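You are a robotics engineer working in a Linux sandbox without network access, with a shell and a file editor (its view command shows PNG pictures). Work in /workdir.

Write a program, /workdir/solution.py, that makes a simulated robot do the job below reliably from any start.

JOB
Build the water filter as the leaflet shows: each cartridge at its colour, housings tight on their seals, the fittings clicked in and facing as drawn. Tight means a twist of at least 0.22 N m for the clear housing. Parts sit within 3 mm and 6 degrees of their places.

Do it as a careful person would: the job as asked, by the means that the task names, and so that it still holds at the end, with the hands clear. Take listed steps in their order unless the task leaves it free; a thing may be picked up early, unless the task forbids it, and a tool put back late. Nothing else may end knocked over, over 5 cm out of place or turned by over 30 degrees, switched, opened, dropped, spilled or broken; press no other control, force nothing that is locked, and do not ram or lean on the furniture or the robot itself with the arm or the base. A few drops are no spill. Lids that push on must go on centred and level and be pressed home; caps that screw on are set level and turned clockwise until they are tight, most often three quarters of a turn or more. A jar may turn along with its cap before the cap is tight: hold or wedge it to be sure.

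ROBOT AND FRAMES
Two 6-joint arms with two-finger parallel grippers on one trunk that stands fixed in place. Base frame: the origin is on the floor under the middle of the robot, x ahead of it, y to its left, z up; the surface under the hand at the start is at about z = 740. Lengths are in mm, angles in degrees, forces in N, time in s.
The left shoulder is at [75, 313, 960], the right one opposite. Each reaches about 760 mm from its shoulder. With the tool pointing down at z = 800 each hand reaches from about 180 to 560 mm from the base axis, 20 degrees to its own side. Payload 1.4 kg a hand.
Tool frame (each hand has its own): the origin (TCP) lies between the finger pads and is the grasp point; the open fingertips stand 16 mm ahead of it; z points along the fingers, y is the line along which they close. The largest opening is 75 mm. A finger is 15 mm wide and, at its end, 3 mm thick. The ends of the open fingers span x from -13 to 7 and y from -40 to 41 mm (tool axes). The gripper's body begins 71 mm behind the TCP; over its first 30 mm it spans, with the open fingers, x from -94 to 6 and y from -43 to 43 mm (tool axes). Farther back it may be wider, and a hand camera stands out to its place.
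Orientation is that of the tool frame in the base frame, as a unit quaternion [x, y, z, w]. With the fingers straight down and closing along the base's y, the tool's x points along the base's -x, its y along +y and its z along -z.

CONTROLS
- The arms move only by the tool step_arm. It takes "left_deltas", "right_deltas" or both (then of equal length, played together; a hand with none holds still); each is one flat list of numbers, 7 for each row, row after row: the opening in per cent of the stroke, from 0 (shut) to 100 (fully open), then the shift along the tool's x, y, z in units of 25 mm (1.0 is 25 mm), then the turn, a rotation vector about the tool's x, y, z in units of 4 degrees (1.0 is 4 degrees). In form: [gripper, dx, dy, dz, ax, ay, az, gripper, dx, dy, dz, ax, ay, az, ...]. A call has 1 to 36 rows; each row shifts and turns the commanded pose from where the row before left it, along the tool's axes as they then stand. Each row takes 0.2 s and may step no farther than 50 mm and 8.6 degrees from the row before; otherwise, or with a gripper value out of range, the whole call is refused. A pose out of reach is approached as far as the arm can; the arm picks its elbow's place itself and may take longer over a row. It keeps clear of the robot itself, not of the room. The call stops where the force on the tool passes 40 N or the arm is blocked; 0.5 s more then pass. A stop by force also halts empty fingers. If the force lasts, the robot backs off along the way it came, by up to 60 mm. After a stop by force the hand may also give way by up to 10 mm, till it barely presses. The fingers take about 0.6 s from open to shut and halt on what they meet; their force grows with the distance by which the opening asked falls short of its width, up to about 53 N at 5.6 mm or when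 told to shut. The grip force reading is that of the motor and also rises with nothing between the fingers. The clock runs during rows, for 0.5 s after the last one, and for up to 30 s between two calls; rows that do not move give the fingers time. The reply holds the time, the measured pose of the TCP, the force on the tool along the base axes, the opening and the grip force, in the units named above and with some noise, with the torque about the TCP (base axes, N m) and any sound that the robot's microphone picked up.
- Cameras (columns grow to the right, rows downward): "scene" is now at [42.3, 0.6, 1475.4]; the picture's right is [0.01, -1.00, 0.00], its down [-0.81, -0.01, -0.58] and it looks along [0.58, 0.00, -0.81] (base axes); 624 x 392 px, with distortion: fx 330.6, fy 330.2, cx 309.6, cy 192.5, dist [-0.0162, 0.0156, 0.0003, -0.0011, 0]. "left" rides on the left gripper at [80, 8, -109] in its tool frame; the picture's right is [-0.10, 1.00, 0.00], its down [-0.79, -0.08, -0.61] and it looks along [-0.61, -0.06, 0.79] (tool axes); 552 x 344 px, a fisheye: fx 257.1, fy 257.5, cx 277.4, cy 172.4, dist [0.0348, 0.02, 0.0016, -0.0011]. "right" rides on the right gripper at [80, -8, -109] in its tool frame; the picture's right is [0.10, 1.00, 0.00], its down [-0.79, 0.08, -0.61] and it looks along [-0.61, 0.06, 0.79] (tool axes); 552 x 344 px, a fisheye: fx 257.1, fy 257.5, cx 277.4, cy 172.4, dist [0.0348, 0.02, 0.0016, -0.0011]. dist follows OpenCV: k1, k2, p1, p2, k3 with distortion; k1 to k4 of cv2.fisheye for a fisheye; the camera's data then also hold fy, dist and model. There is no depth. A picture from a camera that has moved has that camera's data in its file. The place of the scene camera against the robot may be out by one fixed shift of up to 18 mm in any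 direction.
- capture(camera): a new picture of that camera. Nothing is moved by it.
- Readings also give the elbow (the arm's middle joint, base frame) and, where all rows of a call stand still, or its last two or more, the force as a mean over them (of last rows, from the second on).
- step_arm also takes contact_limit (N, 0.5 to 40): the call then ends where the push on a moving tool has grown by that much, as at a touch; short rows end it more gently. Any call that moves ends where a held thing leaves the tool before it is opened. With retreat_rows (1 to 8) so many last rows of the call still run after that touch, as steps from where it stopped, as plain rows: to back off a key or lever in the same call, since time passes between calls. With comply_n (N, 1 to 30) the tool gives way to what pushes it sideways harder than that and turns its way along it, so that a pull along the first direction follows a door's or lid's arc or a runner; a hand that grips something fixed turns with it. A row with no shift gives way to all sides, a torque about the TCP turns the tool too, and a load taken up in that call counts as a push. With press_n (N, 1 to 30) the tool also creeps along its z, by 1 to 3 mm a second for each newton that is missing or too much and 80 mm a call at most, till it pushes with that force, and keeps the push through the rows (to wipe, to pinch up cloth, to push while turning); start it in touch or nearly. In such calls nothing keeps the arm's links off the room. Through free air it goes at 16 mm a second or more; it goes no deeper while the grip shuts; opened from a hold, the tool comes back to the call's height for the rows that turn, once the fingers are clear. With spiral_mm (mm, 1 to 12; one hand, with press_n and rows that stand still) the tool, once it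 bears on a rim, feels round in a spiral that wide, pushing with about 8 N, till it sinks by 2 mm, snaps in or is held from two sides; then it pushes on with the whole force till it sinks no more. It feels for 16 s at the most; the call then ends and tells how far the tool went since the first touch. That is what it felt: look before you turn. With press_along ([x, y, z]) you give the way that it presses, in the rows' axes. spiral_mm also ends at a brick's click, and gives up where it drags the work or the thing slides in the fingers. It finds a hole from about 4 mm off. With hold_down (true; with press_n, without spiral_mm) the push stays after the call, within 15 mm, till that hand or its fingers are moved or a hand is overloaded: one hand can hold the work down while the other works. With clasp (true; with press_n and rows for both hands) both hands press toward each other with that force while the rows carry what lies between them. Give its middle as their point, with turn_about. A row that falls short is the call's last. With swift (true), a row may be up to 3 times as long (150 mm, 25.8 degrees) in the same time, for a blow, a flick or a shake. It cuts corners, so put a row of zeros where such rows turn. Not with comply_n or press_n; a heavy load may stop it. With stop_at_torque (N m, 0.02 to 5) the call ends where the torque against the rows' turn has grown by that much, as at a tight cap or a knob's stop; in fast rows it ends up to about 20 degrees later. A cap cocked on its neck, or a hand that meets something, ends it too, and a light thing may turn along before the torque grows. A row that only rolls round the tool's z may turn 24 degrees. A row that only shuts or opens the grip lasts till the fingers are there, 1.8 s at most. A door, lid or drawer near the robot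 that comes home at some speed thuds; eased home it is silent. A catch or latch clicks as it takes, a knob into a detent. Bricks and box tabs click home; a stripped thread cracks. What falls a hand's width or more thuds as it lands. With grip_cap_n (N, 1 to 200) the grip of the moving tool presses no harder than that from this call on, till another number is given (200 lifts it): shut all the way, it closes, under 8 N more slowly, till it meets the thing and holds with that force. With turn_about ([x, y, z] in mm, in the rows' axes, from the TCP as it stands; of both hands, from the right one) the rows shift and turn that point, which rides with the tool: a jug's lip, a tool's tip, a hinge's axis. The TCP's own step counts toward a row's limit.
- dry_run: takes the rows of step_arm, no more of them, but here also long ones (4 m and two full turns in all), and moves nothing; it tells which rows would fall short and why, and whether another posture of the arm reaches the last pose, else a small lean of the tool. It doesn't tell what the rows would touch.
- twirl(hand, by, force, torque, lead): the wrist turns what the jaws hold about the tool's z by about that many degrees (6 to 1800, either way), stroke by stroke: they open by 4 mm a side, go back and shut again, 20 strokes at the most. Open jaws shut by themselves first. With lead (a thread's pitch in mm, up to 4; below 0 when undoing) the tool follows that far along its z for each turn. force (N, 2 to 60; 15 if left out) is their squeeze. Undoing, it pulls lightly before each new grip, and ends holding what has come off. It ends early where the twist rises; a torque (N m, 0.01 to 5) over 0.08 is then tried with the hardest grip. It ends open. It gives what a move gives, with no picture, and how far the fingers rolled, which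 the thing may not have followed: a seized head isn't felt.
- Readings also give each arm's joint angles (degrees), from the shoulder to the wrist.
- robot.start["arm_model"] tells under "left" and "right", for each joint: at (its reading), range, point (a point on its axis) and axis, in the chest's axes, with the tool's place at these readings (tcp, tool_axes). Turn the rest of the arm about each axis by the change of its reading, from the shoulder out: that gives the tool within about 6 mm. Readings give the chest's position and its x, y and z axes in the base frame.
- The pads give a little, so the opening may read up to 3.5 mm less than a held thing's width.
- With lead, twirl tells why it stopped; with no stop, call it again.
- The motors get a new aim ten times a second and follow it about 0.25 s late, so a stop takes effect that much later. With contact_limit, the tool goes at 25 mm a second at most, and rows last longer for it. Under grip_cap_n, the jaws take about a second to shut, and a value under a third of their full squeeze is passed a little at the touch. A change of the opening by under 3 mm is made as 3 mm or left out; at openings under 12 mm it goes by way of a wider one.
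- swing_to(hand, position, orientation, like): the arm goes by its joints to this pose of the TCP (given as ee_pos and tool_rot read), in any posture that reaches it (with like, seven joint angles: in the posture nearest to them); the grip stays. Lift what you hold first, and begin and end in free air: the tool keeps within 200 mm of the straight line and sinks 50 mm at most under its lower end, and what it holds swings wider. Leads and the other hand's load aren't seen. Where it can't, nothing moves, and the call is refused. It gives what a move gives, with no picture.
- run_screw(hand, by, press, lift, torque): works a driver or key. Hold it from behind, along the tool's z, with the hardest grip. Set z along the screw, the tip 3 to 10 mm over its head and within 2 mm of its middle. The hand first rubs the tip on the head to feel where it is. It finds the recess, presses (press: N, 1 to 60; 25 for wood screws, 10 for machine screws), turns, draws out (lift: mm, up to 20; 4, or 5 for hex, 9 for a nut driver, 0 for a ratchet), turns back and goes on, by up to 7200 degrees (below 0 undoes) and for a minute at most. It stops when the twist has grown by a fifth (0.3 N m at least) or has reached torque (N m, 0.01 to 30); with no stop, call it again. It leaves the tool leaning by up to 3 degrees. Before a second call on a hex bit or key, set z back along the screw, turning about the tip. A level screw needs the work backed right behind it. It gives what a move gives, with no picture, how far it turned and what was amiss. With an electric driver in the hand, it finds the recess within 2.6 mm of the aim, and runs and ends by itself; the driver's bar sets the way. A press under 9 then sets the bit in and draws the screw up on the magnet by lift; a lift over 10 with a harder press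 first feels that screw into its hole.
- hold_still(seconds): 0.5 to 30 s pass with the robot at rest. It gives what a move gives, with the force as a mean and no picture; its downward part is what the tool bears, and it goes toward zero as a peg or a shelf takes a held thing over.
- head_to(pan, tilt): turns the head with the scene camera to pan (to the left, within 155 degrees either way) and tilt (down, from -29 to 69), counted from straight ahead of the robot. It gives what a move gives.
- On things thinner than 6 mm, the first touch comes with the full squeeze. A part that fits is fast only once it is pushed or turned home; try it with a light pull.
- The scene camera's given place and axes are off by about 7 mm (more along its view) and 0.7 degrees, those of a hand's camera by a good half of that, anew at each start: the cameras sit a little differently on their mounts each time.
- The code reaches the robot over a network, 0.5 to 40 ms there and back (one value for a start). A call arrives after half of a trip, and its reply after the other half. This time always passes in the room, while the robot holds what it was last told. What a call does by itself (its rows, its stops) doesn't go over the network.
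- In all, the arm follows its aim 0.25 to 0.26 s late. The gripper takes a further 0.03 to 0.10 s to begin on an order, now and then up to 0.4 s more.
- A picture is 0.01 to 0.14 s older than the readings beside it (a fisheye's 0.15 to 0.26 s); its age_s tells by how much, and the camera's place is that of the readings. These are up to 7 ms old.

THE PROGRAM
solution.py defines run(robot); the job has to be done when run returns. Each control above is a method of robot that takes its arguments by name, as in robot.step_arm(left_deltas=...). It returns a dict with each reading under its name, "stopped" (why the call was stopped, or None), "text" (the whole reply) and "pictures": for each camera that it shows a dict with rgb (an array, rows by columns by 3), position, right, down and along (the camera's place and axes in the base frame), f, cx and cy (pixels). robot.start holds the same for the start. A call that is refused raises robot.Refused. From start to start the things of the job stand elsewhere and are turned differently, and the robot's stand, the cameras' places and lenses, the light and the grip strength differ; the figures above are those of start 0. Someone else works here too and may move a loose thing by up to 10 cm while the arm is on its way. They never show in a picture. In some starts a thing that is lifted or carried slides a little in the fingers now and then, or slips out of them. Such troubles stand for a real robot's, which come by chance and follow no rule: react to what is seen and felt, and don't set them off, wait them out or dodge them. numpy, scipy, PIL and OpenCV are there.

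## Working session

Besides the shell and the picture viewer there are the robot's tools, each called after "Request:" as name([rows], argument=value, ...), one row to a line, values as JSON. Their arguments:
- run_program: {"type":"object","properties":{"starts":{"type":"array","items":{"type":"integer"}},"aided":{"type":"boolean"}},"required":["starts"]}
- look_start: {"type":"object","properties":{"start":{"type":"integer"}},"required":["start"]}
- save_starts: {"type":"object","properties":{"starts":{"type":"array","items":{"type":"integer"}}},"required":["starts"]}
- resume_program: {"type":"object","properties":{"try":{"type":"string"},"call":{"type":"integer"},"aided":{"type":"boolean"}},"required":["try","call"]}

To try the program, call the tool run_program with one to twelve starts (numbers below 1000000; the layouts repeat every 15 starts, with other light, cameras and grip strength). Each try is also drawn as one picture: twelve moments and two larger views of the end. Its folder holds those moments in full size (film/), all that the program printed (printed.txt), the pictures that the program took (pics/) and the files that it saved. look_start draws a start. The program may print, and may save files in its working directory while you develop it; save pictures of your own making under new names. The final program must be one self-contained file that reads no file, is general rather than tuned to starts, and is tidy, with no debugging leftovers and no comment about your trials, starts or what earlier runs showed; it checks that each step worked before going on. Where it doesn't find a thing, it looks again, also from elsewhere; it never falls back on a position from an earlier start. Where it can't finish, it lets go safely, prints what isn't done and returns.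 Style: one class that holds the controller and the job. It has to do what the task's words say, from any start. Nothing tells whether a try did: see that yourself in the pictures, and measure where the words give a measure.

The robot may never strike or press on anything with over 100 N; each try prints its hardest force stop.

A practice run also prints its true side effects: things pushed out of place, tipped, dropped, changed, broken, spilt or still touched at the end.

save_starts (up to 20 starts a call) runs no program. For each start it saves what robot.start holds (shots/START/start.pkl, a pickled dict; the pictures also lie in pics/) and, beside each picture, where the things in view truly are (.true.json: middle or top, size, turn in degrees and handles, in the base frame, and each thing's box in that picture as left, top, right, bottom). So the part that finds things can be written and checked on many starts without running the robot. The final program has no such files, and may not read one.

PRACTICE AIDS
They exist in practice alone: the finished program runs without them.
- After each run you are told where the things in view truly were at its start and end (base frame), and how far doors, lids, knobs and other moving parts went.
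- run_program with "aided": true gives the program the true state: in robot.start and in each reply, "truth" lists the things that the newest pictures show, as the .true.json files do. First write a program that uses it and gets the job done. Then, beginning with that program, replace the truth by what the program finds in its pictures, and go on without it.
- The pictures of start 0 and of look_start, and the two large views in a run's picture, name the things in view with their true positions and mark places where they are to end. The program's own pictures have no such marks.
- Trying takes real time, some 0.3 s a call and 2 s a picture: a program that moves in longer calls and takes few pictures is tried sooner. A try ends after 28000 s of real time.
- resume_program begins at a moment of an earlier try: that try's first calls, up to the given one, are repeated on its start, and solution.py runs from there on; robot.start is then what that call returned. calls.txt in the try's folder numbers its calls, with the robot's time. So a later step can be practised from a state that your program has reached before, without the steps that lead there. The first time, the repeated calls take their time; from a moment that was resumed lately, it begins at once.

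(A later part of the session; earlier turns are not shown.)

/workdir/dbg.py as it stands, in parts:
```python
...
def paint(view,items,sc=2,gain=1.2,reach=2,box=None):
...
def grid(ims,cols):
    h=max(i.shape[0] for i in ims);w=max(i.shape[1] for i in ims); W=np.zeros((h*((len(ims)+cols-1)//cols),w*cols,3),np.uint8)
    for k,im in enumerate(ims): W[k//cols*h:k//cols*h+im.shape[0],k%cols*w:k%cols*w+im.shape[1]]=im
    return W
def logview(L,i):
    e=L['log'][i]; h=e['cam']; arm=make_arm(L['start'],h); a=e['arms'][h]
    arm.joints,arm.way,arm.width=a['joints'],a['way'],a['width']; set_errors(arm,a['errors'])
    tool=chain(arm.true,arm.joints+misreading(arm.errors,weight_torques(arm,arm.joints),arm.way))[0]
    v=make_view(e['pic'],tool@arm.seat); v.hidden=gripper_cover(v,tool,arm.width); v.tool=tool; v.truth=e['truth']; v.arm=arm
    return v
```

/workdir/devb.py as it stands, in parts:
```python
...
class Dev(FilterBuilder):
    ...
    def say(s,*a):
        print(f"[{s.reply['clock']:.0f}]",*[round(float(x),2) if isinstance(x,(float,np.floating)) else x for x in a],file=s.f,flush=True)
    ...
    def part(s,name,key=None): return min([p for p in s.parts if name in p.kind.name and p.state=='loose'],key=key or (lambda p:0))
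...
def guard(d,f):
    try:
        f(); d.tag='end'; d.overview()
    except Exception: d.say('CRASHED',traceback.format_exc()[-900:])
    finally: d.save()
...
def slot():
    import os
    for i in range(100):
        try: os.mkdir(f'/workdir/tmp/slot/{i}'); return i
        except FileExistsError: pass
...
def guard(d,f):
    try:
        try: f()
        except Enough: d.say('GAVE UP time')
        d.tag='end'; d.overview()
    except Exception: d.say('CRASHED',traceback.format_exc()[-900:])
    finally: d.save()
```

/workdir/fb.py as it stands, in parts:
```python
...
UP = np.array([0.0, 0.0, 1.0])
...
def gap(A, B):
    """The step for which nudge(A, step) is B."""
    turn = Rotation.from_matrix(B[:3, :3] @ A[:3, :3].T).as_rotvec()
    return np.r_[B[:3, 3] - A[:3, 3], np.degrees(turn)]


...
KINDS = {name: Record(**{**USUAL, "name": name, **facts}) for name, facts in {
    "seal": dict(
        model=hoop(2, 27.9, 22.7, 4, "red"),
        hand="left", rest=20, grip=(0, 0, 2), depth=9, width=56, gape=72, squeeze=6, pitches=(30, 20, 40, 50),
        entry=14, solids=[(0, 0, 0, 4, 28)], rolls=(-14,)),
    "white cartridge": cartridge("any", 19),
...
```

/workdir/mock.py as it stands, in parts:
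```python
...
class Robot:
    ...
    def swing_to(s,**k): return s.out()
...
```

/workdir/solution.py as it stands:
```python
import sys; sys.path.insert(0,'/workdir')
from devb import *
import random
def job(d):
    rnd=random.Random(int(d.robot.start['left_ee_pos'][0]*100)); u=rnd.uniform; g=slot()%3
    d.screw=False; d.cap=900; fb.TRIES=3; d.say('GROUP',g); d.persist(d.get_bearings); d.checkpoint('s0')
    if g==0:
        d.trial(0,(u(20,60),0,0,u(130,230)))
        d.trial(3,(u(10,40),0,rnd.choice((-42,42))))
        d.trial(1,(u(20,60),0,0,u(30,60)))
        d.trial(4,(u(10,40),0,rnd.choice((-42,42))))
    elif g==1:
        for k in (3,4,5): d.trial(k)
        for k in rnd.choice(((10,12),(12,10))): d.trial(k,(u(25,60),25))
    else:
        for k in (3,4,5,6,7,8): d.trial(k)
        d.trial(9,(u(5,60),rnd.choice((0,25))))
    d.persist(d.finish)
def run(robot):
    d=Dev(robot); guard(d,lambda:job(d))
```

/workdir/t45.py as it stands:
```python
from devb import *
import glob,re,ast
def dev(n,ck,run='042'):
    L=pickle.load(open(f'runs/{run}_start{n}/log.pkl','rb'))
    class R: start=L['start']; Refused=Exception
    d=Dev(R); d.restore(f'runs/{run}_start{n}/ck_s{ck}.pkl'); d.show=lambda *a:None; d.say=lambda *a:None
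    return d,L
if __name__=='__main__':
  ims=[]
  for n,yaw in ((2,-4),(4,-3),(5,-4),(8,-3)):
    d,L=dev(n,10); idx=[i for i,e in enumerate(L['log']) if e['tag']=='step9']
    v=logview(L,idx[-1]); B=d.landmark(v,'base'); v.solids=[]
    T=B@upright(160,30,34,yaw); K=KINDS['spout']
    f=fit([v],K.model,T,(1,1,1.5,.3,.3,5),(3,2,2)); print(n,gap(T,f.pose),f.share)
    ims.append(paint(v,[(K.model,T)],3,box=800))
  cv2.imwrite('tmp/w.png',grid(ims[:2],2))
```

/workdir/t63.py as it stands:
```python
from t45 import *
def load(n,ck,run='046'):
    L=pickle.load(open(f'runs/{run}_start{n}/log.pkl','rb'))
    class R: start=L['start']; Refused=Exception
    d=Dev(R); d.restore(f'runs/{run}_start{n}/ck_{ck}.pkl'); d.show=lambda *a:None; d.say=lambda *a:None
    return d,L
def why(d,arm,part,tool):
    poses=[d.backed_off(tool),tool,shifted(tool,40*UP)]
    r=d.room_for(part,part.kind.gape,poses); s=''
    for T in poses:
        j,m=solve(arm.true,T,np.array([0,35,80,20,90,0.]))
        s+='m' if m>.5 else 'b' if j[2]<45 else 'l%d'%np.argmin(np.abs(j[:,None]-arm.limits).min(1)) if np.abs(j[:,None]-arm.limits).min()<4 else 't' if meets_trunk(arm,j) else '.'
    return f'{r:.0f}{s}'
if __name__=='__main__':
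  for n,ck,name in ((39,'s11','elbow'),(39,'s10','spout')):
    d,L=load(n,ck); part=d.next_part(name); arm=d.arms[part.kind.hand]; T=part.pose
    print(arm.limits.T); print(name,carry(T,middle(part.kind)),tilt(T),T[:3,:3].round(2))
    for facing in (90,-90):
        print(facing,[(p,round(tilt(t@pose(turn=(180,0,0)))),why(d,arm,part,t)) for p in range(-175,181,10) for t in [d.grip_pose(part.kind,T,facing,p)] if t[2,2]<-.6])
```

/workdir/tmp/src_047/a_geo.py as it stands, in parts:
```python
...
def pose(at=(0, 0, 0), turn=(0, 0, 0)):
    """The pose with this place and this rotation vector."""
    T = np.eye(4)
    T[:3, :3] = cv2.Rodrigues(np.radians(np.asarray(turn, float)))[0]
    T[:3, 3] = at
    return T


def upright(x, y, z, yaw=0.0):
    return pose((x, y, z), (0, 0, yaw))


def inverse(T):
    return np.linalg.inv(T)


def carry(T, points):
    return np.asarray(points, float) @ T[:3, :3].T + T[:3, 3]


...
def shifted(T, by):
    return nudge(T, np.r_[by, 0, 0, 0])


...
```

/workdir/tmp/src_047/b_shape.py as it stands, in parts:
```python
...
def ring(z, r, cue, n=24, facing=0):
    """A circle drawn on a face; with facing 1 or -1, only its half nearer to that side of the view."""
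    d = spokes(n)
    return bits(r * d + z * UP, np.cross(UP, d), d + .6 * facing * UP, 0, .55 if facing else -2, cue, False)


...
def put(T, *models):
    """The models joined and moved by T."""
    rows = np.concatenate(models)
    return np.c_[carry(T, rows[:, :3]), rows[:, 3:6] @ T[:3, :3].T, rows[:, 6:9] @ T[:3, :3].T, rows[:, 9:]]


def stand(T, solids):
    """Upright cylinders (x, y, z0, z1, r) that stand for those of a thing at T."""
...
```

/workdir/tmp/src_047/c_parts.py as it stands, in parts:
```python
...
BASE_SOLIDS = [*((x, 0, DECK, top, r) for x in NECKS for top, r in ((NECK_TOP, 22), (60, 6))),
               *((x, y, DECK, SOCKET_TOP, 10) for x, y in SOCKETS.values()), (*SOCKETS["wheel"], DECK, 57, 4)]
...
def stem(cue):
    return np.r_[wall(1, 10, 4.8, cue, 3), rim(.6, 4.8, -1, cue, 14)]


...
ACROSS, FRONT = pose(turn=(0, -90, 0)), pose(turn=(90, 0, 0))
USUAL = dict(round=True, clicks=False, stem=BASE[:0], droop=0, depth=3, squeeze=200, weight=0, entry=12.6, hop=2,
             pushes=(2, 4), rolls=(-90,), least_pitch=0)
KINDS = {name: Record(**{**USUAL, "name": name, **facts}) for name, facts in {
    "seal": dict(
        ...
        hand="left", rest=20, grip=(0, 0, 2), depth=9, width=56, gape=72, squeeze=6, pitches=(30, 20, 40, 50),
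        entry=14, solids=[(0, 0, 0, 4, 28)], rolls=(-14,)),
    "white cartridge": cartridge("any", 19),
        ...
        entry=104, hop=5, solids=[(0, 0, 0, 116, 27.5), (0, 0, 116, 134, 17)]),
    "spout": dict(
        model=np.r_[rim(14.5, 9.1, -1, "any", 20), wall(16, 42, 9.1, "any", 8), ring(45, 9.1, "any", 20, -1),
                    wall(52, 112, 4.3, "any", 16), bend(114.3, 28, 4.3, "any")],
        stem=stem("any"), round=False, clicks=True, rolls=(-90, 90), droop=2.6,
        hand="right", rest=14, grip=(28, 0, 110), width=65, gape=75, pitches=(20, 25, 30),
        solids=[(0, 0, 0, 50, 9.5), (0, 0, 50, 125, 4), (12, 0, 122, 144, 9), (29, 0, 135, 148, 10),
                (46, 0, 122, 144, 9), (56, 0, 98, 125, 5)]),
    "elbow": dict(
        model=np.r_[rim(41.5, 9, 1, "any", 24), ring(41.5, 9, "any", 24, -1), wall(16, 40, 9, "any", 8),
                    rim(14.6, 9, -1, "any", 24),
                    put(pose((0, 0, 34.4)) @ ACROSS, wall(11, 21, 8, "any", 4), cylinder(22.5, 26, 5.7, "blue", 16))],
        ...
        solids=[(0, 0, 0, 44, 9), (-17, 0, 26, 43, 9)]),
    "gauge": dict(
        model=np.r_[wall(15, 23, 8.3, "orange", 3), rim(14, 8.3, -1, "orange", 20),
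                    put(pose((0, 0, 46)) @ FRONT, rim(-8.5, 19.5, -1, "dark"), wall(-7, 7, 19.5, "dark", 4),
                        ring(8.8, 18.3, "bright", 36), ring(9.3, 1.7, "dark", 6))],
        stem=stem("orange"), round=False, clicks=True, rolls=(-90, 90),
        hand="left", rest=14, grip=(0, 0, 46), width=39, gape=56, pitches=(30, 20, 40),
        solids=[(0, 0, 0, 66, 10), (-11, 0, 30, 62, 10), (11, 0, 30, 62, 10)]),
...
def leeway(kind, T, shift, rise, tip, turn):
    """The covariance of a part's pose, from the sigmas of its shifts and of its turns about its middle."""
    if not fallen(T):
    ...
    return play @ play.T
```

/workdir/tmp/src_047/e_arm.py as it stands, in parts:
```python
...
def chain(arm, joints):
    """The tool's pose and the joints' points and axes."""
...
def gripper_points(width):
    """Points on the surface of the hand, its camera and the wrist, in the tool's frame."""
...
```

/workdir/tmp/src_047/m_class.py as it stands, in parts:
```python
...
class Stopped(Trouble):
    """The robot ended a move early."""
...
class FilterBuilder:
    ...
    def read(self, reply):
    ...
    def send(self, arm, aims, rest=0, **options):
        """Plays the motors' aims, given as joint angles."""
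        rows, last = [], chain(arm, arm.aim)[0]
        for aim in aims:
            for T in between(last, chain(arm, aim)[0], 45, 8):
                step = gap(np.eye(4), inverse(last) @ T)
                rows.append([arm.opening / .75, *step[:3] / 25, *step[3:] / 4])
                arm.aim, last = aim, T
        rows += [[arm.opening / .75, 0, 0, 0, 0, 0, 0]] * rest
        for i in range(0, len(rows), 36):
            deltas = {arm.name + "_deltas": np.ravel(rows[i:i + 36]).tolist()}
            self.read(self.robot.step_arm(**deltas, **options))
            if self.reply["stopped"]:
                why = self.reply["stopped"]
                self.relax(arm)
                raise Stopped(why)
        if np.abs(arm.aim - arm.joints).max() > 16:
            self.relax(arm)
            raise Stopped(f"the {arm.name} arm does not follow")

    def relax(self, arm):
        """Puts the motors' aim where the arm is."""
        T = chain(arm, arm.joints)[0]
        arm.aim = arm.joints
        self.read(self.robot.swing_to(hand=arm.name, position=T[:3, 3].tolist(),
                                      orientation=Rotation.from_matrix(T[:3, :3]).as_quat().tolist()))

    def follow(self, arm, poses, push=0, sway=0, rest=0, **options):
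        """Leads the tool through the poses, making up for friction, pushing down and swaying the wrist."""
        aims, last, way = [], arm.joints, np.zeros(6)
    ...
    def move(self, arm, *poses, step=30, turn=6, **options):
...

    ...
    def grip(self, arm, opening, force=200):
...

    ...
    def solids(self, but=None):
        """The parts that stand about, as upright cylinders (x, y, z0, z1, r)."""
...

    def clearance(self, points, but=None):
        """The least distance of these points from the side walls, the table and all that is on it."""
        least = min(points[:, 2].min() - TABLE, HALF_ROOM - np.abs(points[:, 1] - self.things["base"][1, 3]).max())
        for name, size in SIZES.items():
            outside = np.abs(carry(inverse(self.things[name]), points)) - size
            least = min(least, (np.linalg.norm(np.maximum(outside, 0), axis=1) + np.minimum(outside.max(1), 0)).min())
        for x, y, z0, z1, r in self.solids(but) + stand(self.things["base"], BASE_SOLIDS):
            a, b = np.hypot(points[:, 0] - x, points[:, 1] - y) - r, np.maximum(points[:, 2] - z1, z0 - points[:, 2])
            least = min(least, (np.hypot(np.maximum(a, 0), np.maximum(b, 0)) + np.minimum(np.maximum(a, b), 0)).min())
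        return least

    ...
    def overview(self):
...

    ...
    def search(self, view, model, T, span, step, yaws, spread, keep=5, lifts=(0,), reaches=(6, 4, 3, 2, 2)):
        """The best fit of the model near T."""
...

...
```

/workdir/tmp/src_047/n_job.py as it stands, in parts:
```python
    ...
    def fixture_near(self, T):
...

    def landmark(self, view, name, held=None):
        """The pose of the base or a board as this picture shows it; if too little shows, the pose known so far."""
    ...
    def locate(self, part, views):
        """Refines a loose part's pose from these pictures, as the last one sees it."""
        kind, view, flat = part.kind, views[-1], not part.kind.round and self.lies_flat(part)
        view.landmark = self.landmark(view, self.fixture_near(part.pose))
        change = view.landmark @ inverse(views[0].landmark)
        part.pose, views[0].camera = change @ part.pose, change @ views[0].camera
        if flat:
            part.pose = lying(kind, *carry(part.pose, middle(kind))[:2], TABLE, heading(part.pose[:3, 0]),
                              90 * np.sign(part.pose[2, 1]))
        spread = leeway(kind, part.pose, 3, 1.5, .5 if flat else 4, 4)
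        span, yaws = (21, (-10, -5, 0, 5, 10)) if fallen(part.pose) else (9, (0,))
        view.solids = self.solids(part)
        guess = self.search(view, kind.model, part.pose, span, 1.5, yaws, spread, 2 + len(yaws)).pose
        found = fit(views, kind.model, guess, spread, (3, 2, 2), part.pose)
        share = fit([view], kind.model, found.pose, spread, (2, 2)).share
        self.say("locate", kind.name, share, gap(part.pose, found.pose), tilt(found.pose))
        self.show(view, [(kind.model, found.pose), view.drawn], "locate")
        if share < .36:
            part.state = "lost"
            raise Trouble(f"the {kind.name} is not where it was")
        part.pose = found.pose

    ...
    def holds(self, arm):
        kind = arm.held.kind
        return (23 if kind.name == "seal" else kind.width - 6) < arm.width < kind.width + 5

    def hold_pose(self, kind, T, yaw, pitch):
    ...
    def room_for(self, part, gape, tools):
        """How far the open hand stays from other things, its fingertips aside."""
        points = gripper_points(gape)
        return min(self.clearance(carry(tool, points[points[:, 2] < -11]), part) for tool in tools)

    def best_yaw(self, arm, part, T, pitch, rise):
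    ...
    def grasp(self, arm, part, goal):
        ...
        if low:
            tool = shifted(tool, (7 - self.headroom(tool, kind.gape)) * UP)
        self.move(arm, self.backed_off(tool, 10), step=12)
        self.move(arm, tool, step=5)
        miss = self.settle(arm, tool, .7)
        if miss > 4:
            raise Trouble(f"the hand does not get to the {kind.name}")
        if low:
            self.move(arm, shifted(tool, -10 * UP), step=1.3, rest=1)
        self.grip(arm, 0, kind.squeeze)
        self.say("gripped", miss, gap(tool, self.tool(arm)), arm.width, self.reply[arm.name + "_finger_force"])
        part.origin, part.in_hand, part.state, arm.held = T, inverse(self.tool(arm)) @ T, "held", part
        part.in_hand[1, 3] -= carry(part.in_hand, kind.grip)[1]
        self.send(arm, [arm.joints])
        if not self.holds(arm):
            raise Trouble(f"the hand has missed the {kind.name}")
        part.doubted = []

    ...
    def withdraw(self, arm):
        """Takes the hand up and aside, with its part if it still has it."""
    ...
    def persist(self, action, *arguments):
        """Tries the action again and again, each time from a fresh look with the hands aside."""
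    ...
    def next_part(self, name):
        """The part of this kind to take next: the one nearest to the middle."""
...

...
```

```bash
cd /workdir; python - <<'E'
import re
def sub(f,a,b):
    s=open(f).read(); assert s.count(a)==1,(f,a,s.count(a)); open(f,'w').write(s.replace(a,b))
M,N,P,S='src/m_class.py','src/n_job.py','src/c_parts.py','src/b_shape.py'
sub(M,'''                why = self.reply["stopped"]
                self.relax(arm)
                raise Stopped(why)
''','''                why, arm.aim = self.reply["stopped"], arm.joints
                if arm.held and "left the tool" in why:
                    arm.held.state = "lost"
                self.relax(arm)
                raise Stopped(why)
''')
sub(M,'''        T = chain(arm, arm.joints)[0]
        arm.aim = arm.joints
        self.read(self.robot.swing_to(hand=arm.name, position=T[:3, 3].tolist(),
                                      orientation=Rotation.from_matrix(T[:3, :3]).as_quat().tolist()))
''','''        T = chain(arm, arm.joints)[0]
        with suppress(self.robot.Refused):
            reply = self.robot.swing_to(hand=arm.name, position=T[:3, 3].tolist(),
                                        orientation=Rotation.from_matrix(T[:3, :3]).as_quat().tolist())
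            arm.aim = arm.joints
            self.read(reply)
''')
sub(M,'''        for x, y, z0, z1, r in self.solids(but) + stand(self.things["base"], BASE_SOLIDS):
''','''        holders = [solid for part in self.parts if part.home is not None
                   for solid in stand(self.things[part.kind.hand] @ part.home, part.kind.holder)]
        for x, y, z0, z1, r in self.solids(but) + holders + stand(self.things["base"], BASE_SOLIDS):
''')
sub(N,'''        view.landmark = self.landmark(view, self.fixture_near(part.pose))
        change = view.landmark @ inverse(views[0].landmark)
''','''        name = self.fixture_near(part.pose)
        view.bias = self.landmark(view, name) @ inverse(self.things[name])
        change = view.bias @ inverse(views[0].bias)
''')
sub(N,'''        kind = arm.held.kind
        return (23 if kind.name == "seal" else kind.width - 6) < arm.width < kind.width + 5
''','''        kind = arm.held.kind
        return arm.held.state == "held" and (23 if kind.name == "seal" else kind.width - 6) < arm.width < kind.width + 5
''')
sub(N,'''        """How far the open hand stays from other things, its fingertips aside."""
        points = gripper_points(gape)
        return min(self.clearance(carry(tool, points[points[:, 2] < -11]), part) for tool in tools)
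''','''        """How far the open hand stays from other things; its fingertips need only be free."""
        points = np.array([carry(tool, gripper_points(gape)) for tool in tools])
        tips = gripper_points(gape)[:, 2] > -11
        if self.clearance(points[:, tips].reshape(-1, 3) + 5 * UP, part) < 3:
            return 0
        return self.clearance(points[:, ~tips].reshape(-1, 3), part)
''')
sub(N,'''            self.move(arm, shifted(tool, -10 * UP), step=1.3, rest=1)
        self.grip(arm, 0, kind.squeeze)
''','''            self.move(arm, shifted(tool, -10 * UP), step=1.3, rest=1)
        if low and kind.name == "seal":    # its light grip would not overcome the fingers' rubbing
            self.send(arm, [arm.joints])
            self.grip(arm, kind.width - 14)
        self.grip(arm, 0, kind.squeeze)
''')
sub(P,'''             pushes=(2, 4), rolls=(-90,), least_pitch=0)
''','''             pushes=(2, 4), rolls=(-90,), least_pitch=0, holder=[])
FITTING = dict(round=False, clicks=True, rolls=(-90, 90), rest=14, holder=[(0, 0, -2, 12, 11)])
''')
sub(P,'''entry=14, solids=[(0, 0, 0, 4, 28)], rolls=(-14,)),''','''entry=14, solids=[(0, 0, 0, 4, 28)], holder=[(0, y, -8, 0, 4.5) for y in range(-28, 29, 7)], rolls=(-14,)),''')
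sub(P,'''    "spout": dict(
''','''    "spout": dict(
        FITTING,
''')
sub(P,'''    "elbow": dict(
''','''    "elbow": dict(
        FITTING,
''')
sub(P,'''    "gauge": dict(
''','''    "gauge": dict(
        FITTING,
''')
sub(P,'''        stem=stem("any"), round=False, clicks=True, rolls=(-90, 90), droop=2.6,
        hand="right", rest=14, grip''','''        stem=stem("any"), droop=2.6, hand="right", grip''')
sub(P,'''        stem=stem("any"), round=False, clicks=True, rolls=(-90, 90),
        hand="left", rest=14, grip''','''        stem=stem("any"), hand="left", grip''')
sub(P,'''        stem=stem("orange"), round=False, clicks=True, rolls=(-90, 90),
        hand="left", rest=14, grip''','''        stem=stem("orange"), hand="left", grip''')
sub(P,'''                        ring(8.8, 18.3, "bright", 36), ring(9.3, 1.7, "dark", 6))],''','''                        ring(8.8, 18.3, "bright", 36), ring(9.3, 1.7, "dark", 6)),
                    put(pose((0, 0, 46)) @ inverse(FRONT), ring(-8.8, 19.5, "dark", 36, -1))],''')
sub(S,'''.55 if facing else -2, cue, False)''','''.55 * abs(facing), cue, False)''')
E
./build.sh; ./lg.sh 047_start42 'FELL|TROUBLE|found|plan|PUT DOWN|GAVE UP|DONE|locate gauge|CHECK' 170 | tail -22; ls runs/047_start42 | head -80 | tr '\n' ' '
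```

```text
[379] plan gauge lean 30.0 None (([459., 310., 754.]), 0, (17.0))
[387] locate gauge 0.39 [-0.85 -0.65 -0.53 0.02 0.07 1.38] 90.02
[428] PUT DOWN gauge [458. 311. 792.] 0 [([462, 299, 787], 0, 16.0)]
[435] locate gauge 0.28 [-5.06 5.16 -0.1 -0.07 -0.06 4.84] 0.09
[435] TROUBLE the gauge is not where it was
[462] found gauge 0.39 234 [460.61 307.88 790.09] 0.25
[496] locate gauge 0.48 [-2.07 0.45 0.44 0.07 -0.02 0.43] 0.29
[496] plan gauge lean 29.73 -17.54 False
[503] locate gauge 0.36 [-0.69 -0.12 2.26 -0.14 -0.2 0.05] 0.15
[543] DONE gauge [([-160.7, -28.6, 67.0], 0, -180)] snap
[543] CHECKPOINT s13 calls 415
[548] plan elbow lean 20.17 -14.92 False
[580] FELL elbow [([489, 415, 761], 90, -40.0)]
[580] CHECKPOINT f10 calls 449
[592] found elbow 0.69 197 [492.23 433.84 758.78] 90.67
[626] plan elbow lean 2.11 None (([249., 161., 749.]), 90, (-124.0))
[661] PUT DOWN elbow [280. 150. 749.] 90 [([273, 149, 749], 90, -126.0)]
[665] plan elbow lean 30.02 None (([455., 411., 755.]), 0, (-89.0))
[706] PUT DOWN elbow [455. 419. 787.] 0 [([461, 408, 776], 0, -93.0)]
[712] plan elbow lean 20.14 -14.92 False
[754] DONE elbow [([-168.7, 28.9, 56.0], 0, 0)] snap
[754] CHECKPOINT s11 calls 579
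calls.txt ck_f10.pkl ck_f12.pkl ck_s0.pkl ck_s11.pkl ck_s13.pkl ck_s4.pkl ck_s5.pkl ck_s6.pkl film film.png log.pkl out.txt pics printed.txt solution.py v027_locate.png v028_locate.png v029_held.png v030_held.png v031_held.png v031_hover.png v032_after.png v033_locate.png v034_locate.png v035_held.png v036_held.png v037_held.png v037_hover.png v038_after.png v039_locate.png v040_locate.png v041_held.png v042_held.png v043_held.png v043_hover.png v044_after.png v045_locate.png v046_locate.png v047_held.png v052_locate.png v053_locate.png v054_held.png v055_held.png v056_locate.png v057_locate.png v058_held.png v059_held.png v060_held.png v060_hover.png v061_locate.png v066_locate.png v067_locate.png v068_held.png v069_held.png v070_held.png v070_hover.png v071_after.png v072_locate.png v073_locate.png v074_held.png v079_locate.png v080_locate.png v081_held.png v082_held.png v083_locate.png v084_locate.png v085_held.png v086_held.png v087_held.png v087_hover.png v088_locate.png v089_locate.png v090_held.png v091_held.png v092_held.png v092_hover.png v093_after.png 
```

```bash
cd /workdir; cat dbg.py | head -40; cat > t64.py <<'E'
from t63 import *
d,L=load(42,'f12','047')
part=d.next_part('gauge'); K=KINDS['gauge']; ims=[]
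for i in (61,62,63,64,65,66,67):
    e=L['log'][i]
    if e['cam']=='scene': continue
    v=logview(L,i)
    B=d.landmark(v,'left'); T0=B@inverse(d.things['left'])@upright(459,310,754,17)
    v.solids=[]
    out=[]
    for yaw in (0,180):
        T=T0@upright(0,0,0,yaw)
        f=d.search(v,K.model,T,9,1.5,(0,),leeway(K,T,3,1.5,4,4),3); out.append((round(f.share,2),f.count,gap(T,f.pose).round(1)))
        if yaw==0: ims.append(paint(v,[(K.model,f.pose)],4,box=360))
    print(i,out)
cv2.imwrite('tmp/w.png',grid(ims,3))
E
python t64.py
```

```text
import fb, numpy as np, cv2, pickle
from fb import *
np.set_printoptions(suppress=True,linewidth=220,precision=2)
def paint(view,items,sc=2,gain=1.2,reach=2,box=None):
    im=cv2.resize(np.clip(view.lens['rgb'][...,::-1]*float(gain),0,255).astype(np.uint8),None,fx=sc,fy=sc,interpolation=cv2.INTER_CUBIC).copy()
    hid=cv2.resize(view.hidden.astype(np.uint8),None,fx=sc,fy=sc,interpolation=cv2.INTER_NEAREST)
    cs,_=cv2.findContours(hid,cv2.RETR_LIST,cv2.CHAIN_APPROX_NONE); cv2.drawContours(im,cs,-1,(90,90,0),1)
    allp=[]
    for model,T in items:
        m=measure(view,model,T,reach)
        for q,o,off,w in zip(m.pixels,m.out,m.offset,m.weight):
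            a=tuple((((q+.5)*sc-.5)*16).round().astype(int).tolist()); b=tuple((((q+o*off+.5)*sc-.5)*16).round().astype(int).tolist())
            if w>.3: cv2.line(im,a,b,(255,0,255),1,cv2.LINE_AA,4)
            cv2.circle(im,a,14,(0,255,0) if w>.3 else (0,0,255),-1,cv2.LINE_AA,4); allp.append(q)
    if box and allp:
        c=(np.min(allp,0)+np.max(allp,0))/2*sc
        im=cv2.getRectSubPix(im,(box,box),(float(round(c[0])),float(round(c[1]))))
    return im[::-1,::-1] if view.lens['model']=='fisheye' else im
def truthpose(t,dz=0): return upright(*t['centre'][:2],t['foot_top_z'][0]+dz,t['yaw'])
def grid(ims,cols):
    h=max(i.shape[0] for i in ims);w=max(i.shape[1] for i in ims); W=np.zeros((h*((len(ims)+cols-1)//cols),w*cols,3),np.uint8)
    for k,im in enumerate(ims): W[k//cols*h:k//cols*h+im.shape[0],k%cols*w:k%cols*w+im.shape[1]]=im
    return W
def logview(L,i):
    e=L['log'][i]; h=e['cam']; arm=make_arm(L['start'],h); a=e['arms'][h]
    arm.joints,arm.way,arm.width=a['joints'],a['way'],a['width']; set_errors(arm,a['errors'])
    tool=chain(arm.true,arm.joints+misreading(arm.errors,weight_torques(arm,arm.joints),arm.way))[0]
    v=make_view(e['pic'],tool@arm.seat); v.hidden=gripper_cover(v,tool,arm.width); v.tool=tool; v.truth=e['truth']; v.arm=arm
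    return v
61 [(np.float64(0.41), 60, array([-1.5,  4.2,  0.3, -0. ,  0. ,  5.3])), (np.float64(0.51), 82, array([ 0.3, -0.5,  0.5,  0.1,  0.1,  0.3]))]
63 [(np.float64(0.43), 46, array([-1.5,  2.7,  0.4, -0. , -0. , 10.2])), (np.float64(0.49), 70, array([ 0.8, -0.6,  0.3,  0.2,  0.1, -0.2]))]
64 [(np.float64(0.66), 61, array([ 0. , -0.8, -0.6, -0.1,  0. , -1.3])), (np.float64(0.32), 74, array([-1.1,  3.2, -0.2, -0.1,  0. , -3.4]))]
65 [(np.float64(0.58), 51, array([ 0.8, -0.7,  0.3,  0. ,  0.1, -0.8])), (np.float64(0.57), 43, array([ 0.9, -1. ,  0.3,  0.1,  0.1, -0.4]))]
66 [(np.float64(0.41), 60, array([-1.9,  4.4,  0.4, -0. ,  0. ,  6.5])), (np.float64(0.48), 82, array([ 0.5, -0.6,  0.2,  0.1,  0. , -0.1]))]
67 [(np.float64(0.68), 67, array([ 1. , -2.4, -0.5,  0.2,  0. ,  1.9])), (np.float64(0.35), 81, array([ 0.6, -1.1,  0.3,  0. , -0.1,  0.2]))]
```

View /workdir/tmp/w.png

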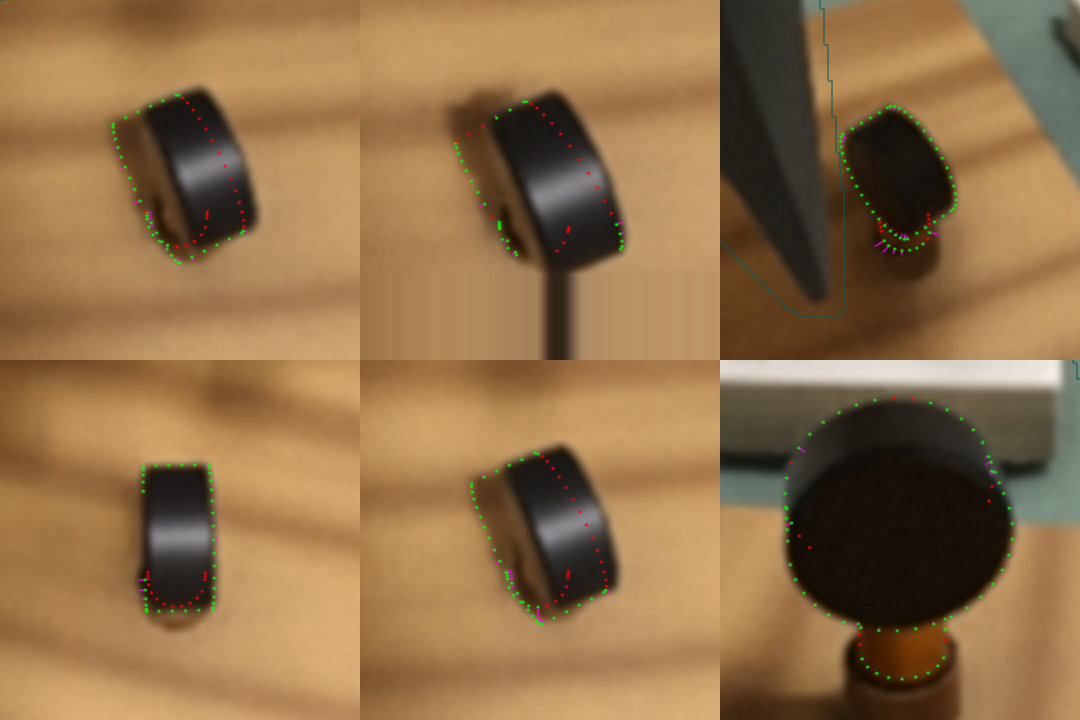

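```bash
cd /workdir; (time python mock.py 12 | tail -8) 2>&1 | cut -c1-200; (time python mock.py 14 1 0 lie) 2>&1 | tail -18 | cut -c1-260
```

```text
Traceback (most recent call last):
  File "/workdir/mock.py", line 6, in <module>
    d,L=dev(n,0,'044')
        ~~~^^^^^^^^^^^
  File "/workdir/t45.py", line 4, in dev
    L=pickle.load(open(f'runs/{run}_start{n}/log.pkl','rb'))
                  ~~~~^^^^^^^^^^^^^^^^^^^^^^^^^^^^^^^^^^^^^
FileNotFoundError: [Errno 2] No such file or directory: 'runs/044_start12/log.pkl'

real	0m0.443s
user	0m0.596s
sys	0m0.038s
plan seal lean 30 | 1
plan seal lean 30 | 1
plan orange cartridge lean 3 | plan orange cartridge lean 35 | plan orange cartridge lean 40 | 5
plan black cartridge lean 41 | 1
plan white cartridge lean 6 | plan white cartridge lean 35 | plan white cartridge lean 40 | 6
plan housing lean 55 | 2
plan housing lean 5 | 
NOWAY [(array([-0., 60., 56., 70., 91., -7.]), 0, 24), (array([  8.,  47.,  80.,  58.,  92., -29.]), 0, 14), (array([ 16.,  36.,  99.,  48.,  93., -49.]), 0, 23), (array([ 26.,  27., 116.,  40.,  94., -70.]), 0, 28), (array([ 36.,  18., 129.,  34.,  94., -89.]
TROU the right arm has no clear way to [ 281. -150.  807.] | GAVE UP7
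plan housing lean 40 | 2
plan spout lean 10 | plan spout lean 20 | plan spout lean 30 | 2
TROU the elbow cannot be reached | GAVE UP2
plan wheel lean 32 | plan wheel lean 40 | 4
plan gauge lean 5 | plan gauge lean 30 | plan gauge lean 40 | 2

real	0m37.435s
user	0m37.305s
sys	0m0.319s
```

```bash
cd /workdir; python mock.py 14 1 0 lie 2>&1 | grep -A1 NOWAY | sed 's/array//g; s/  */ /g'; python mock.py 13 | tail -4 | cut -c1-200
```

```text
NOWAY [(([-0., 60., 56., 70., 91., -7.]), 0, 24), (([ 8., 47., 80., 58., 92., -29.]), 0, 14), (([ 16., 36., 99., 48., 93., -49.]), 0, 23), (([ 26., 27., 116., 40., 94., -70.]), 0, 28), (([ 36., 18., 129., 34., 94., -89.]), 0, 54), (([ 46., 10., 139., 29., 94., -109.]), 0, 52)] 1000.0
TROU the right arm has no clear way to [ 281. -150. 807.] | GAVE UP8
DONE elbow [] snapsnap
DONE wheel [] snapsnap
DONE gauge [] snap
clock 877.6000000000008 704
```

```bash
cd /workdir; cat > tmp/batch3.py <<'E'
import sys; sys.path.insert(0,'/workdir')
from devb import *
import random
class D(Dev):
    def checkpoint(d,name):
        Dev.checkpoint(d,name)
        if name=='s0' and d.group==0:
            rnd=random.Random(int(d.robot.start['left_ee_pos'][0]*100)); u=rnd.uniform
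            d.persist(d.drop,d.next_part('seal'),u(20,60),0,0,rnd.choice((u(130,230),u(25,60))))
            for arm in d.arms.values(): d.withdraw(arm)
            d.overview(); d.say('FELL','seal',d.tell('seal')); Dev.checkpoint(d,'f0')
def run(robot):
    d=D(robot); d.group=slot()%3; d.cap=1750; guard(d,d.build)
E
cp tmp/batch3.py solution.py; rm -rf tmp/slot; mkdir tmp/slot; cp -r src tmp/src_048
```

```text
(no output)
```

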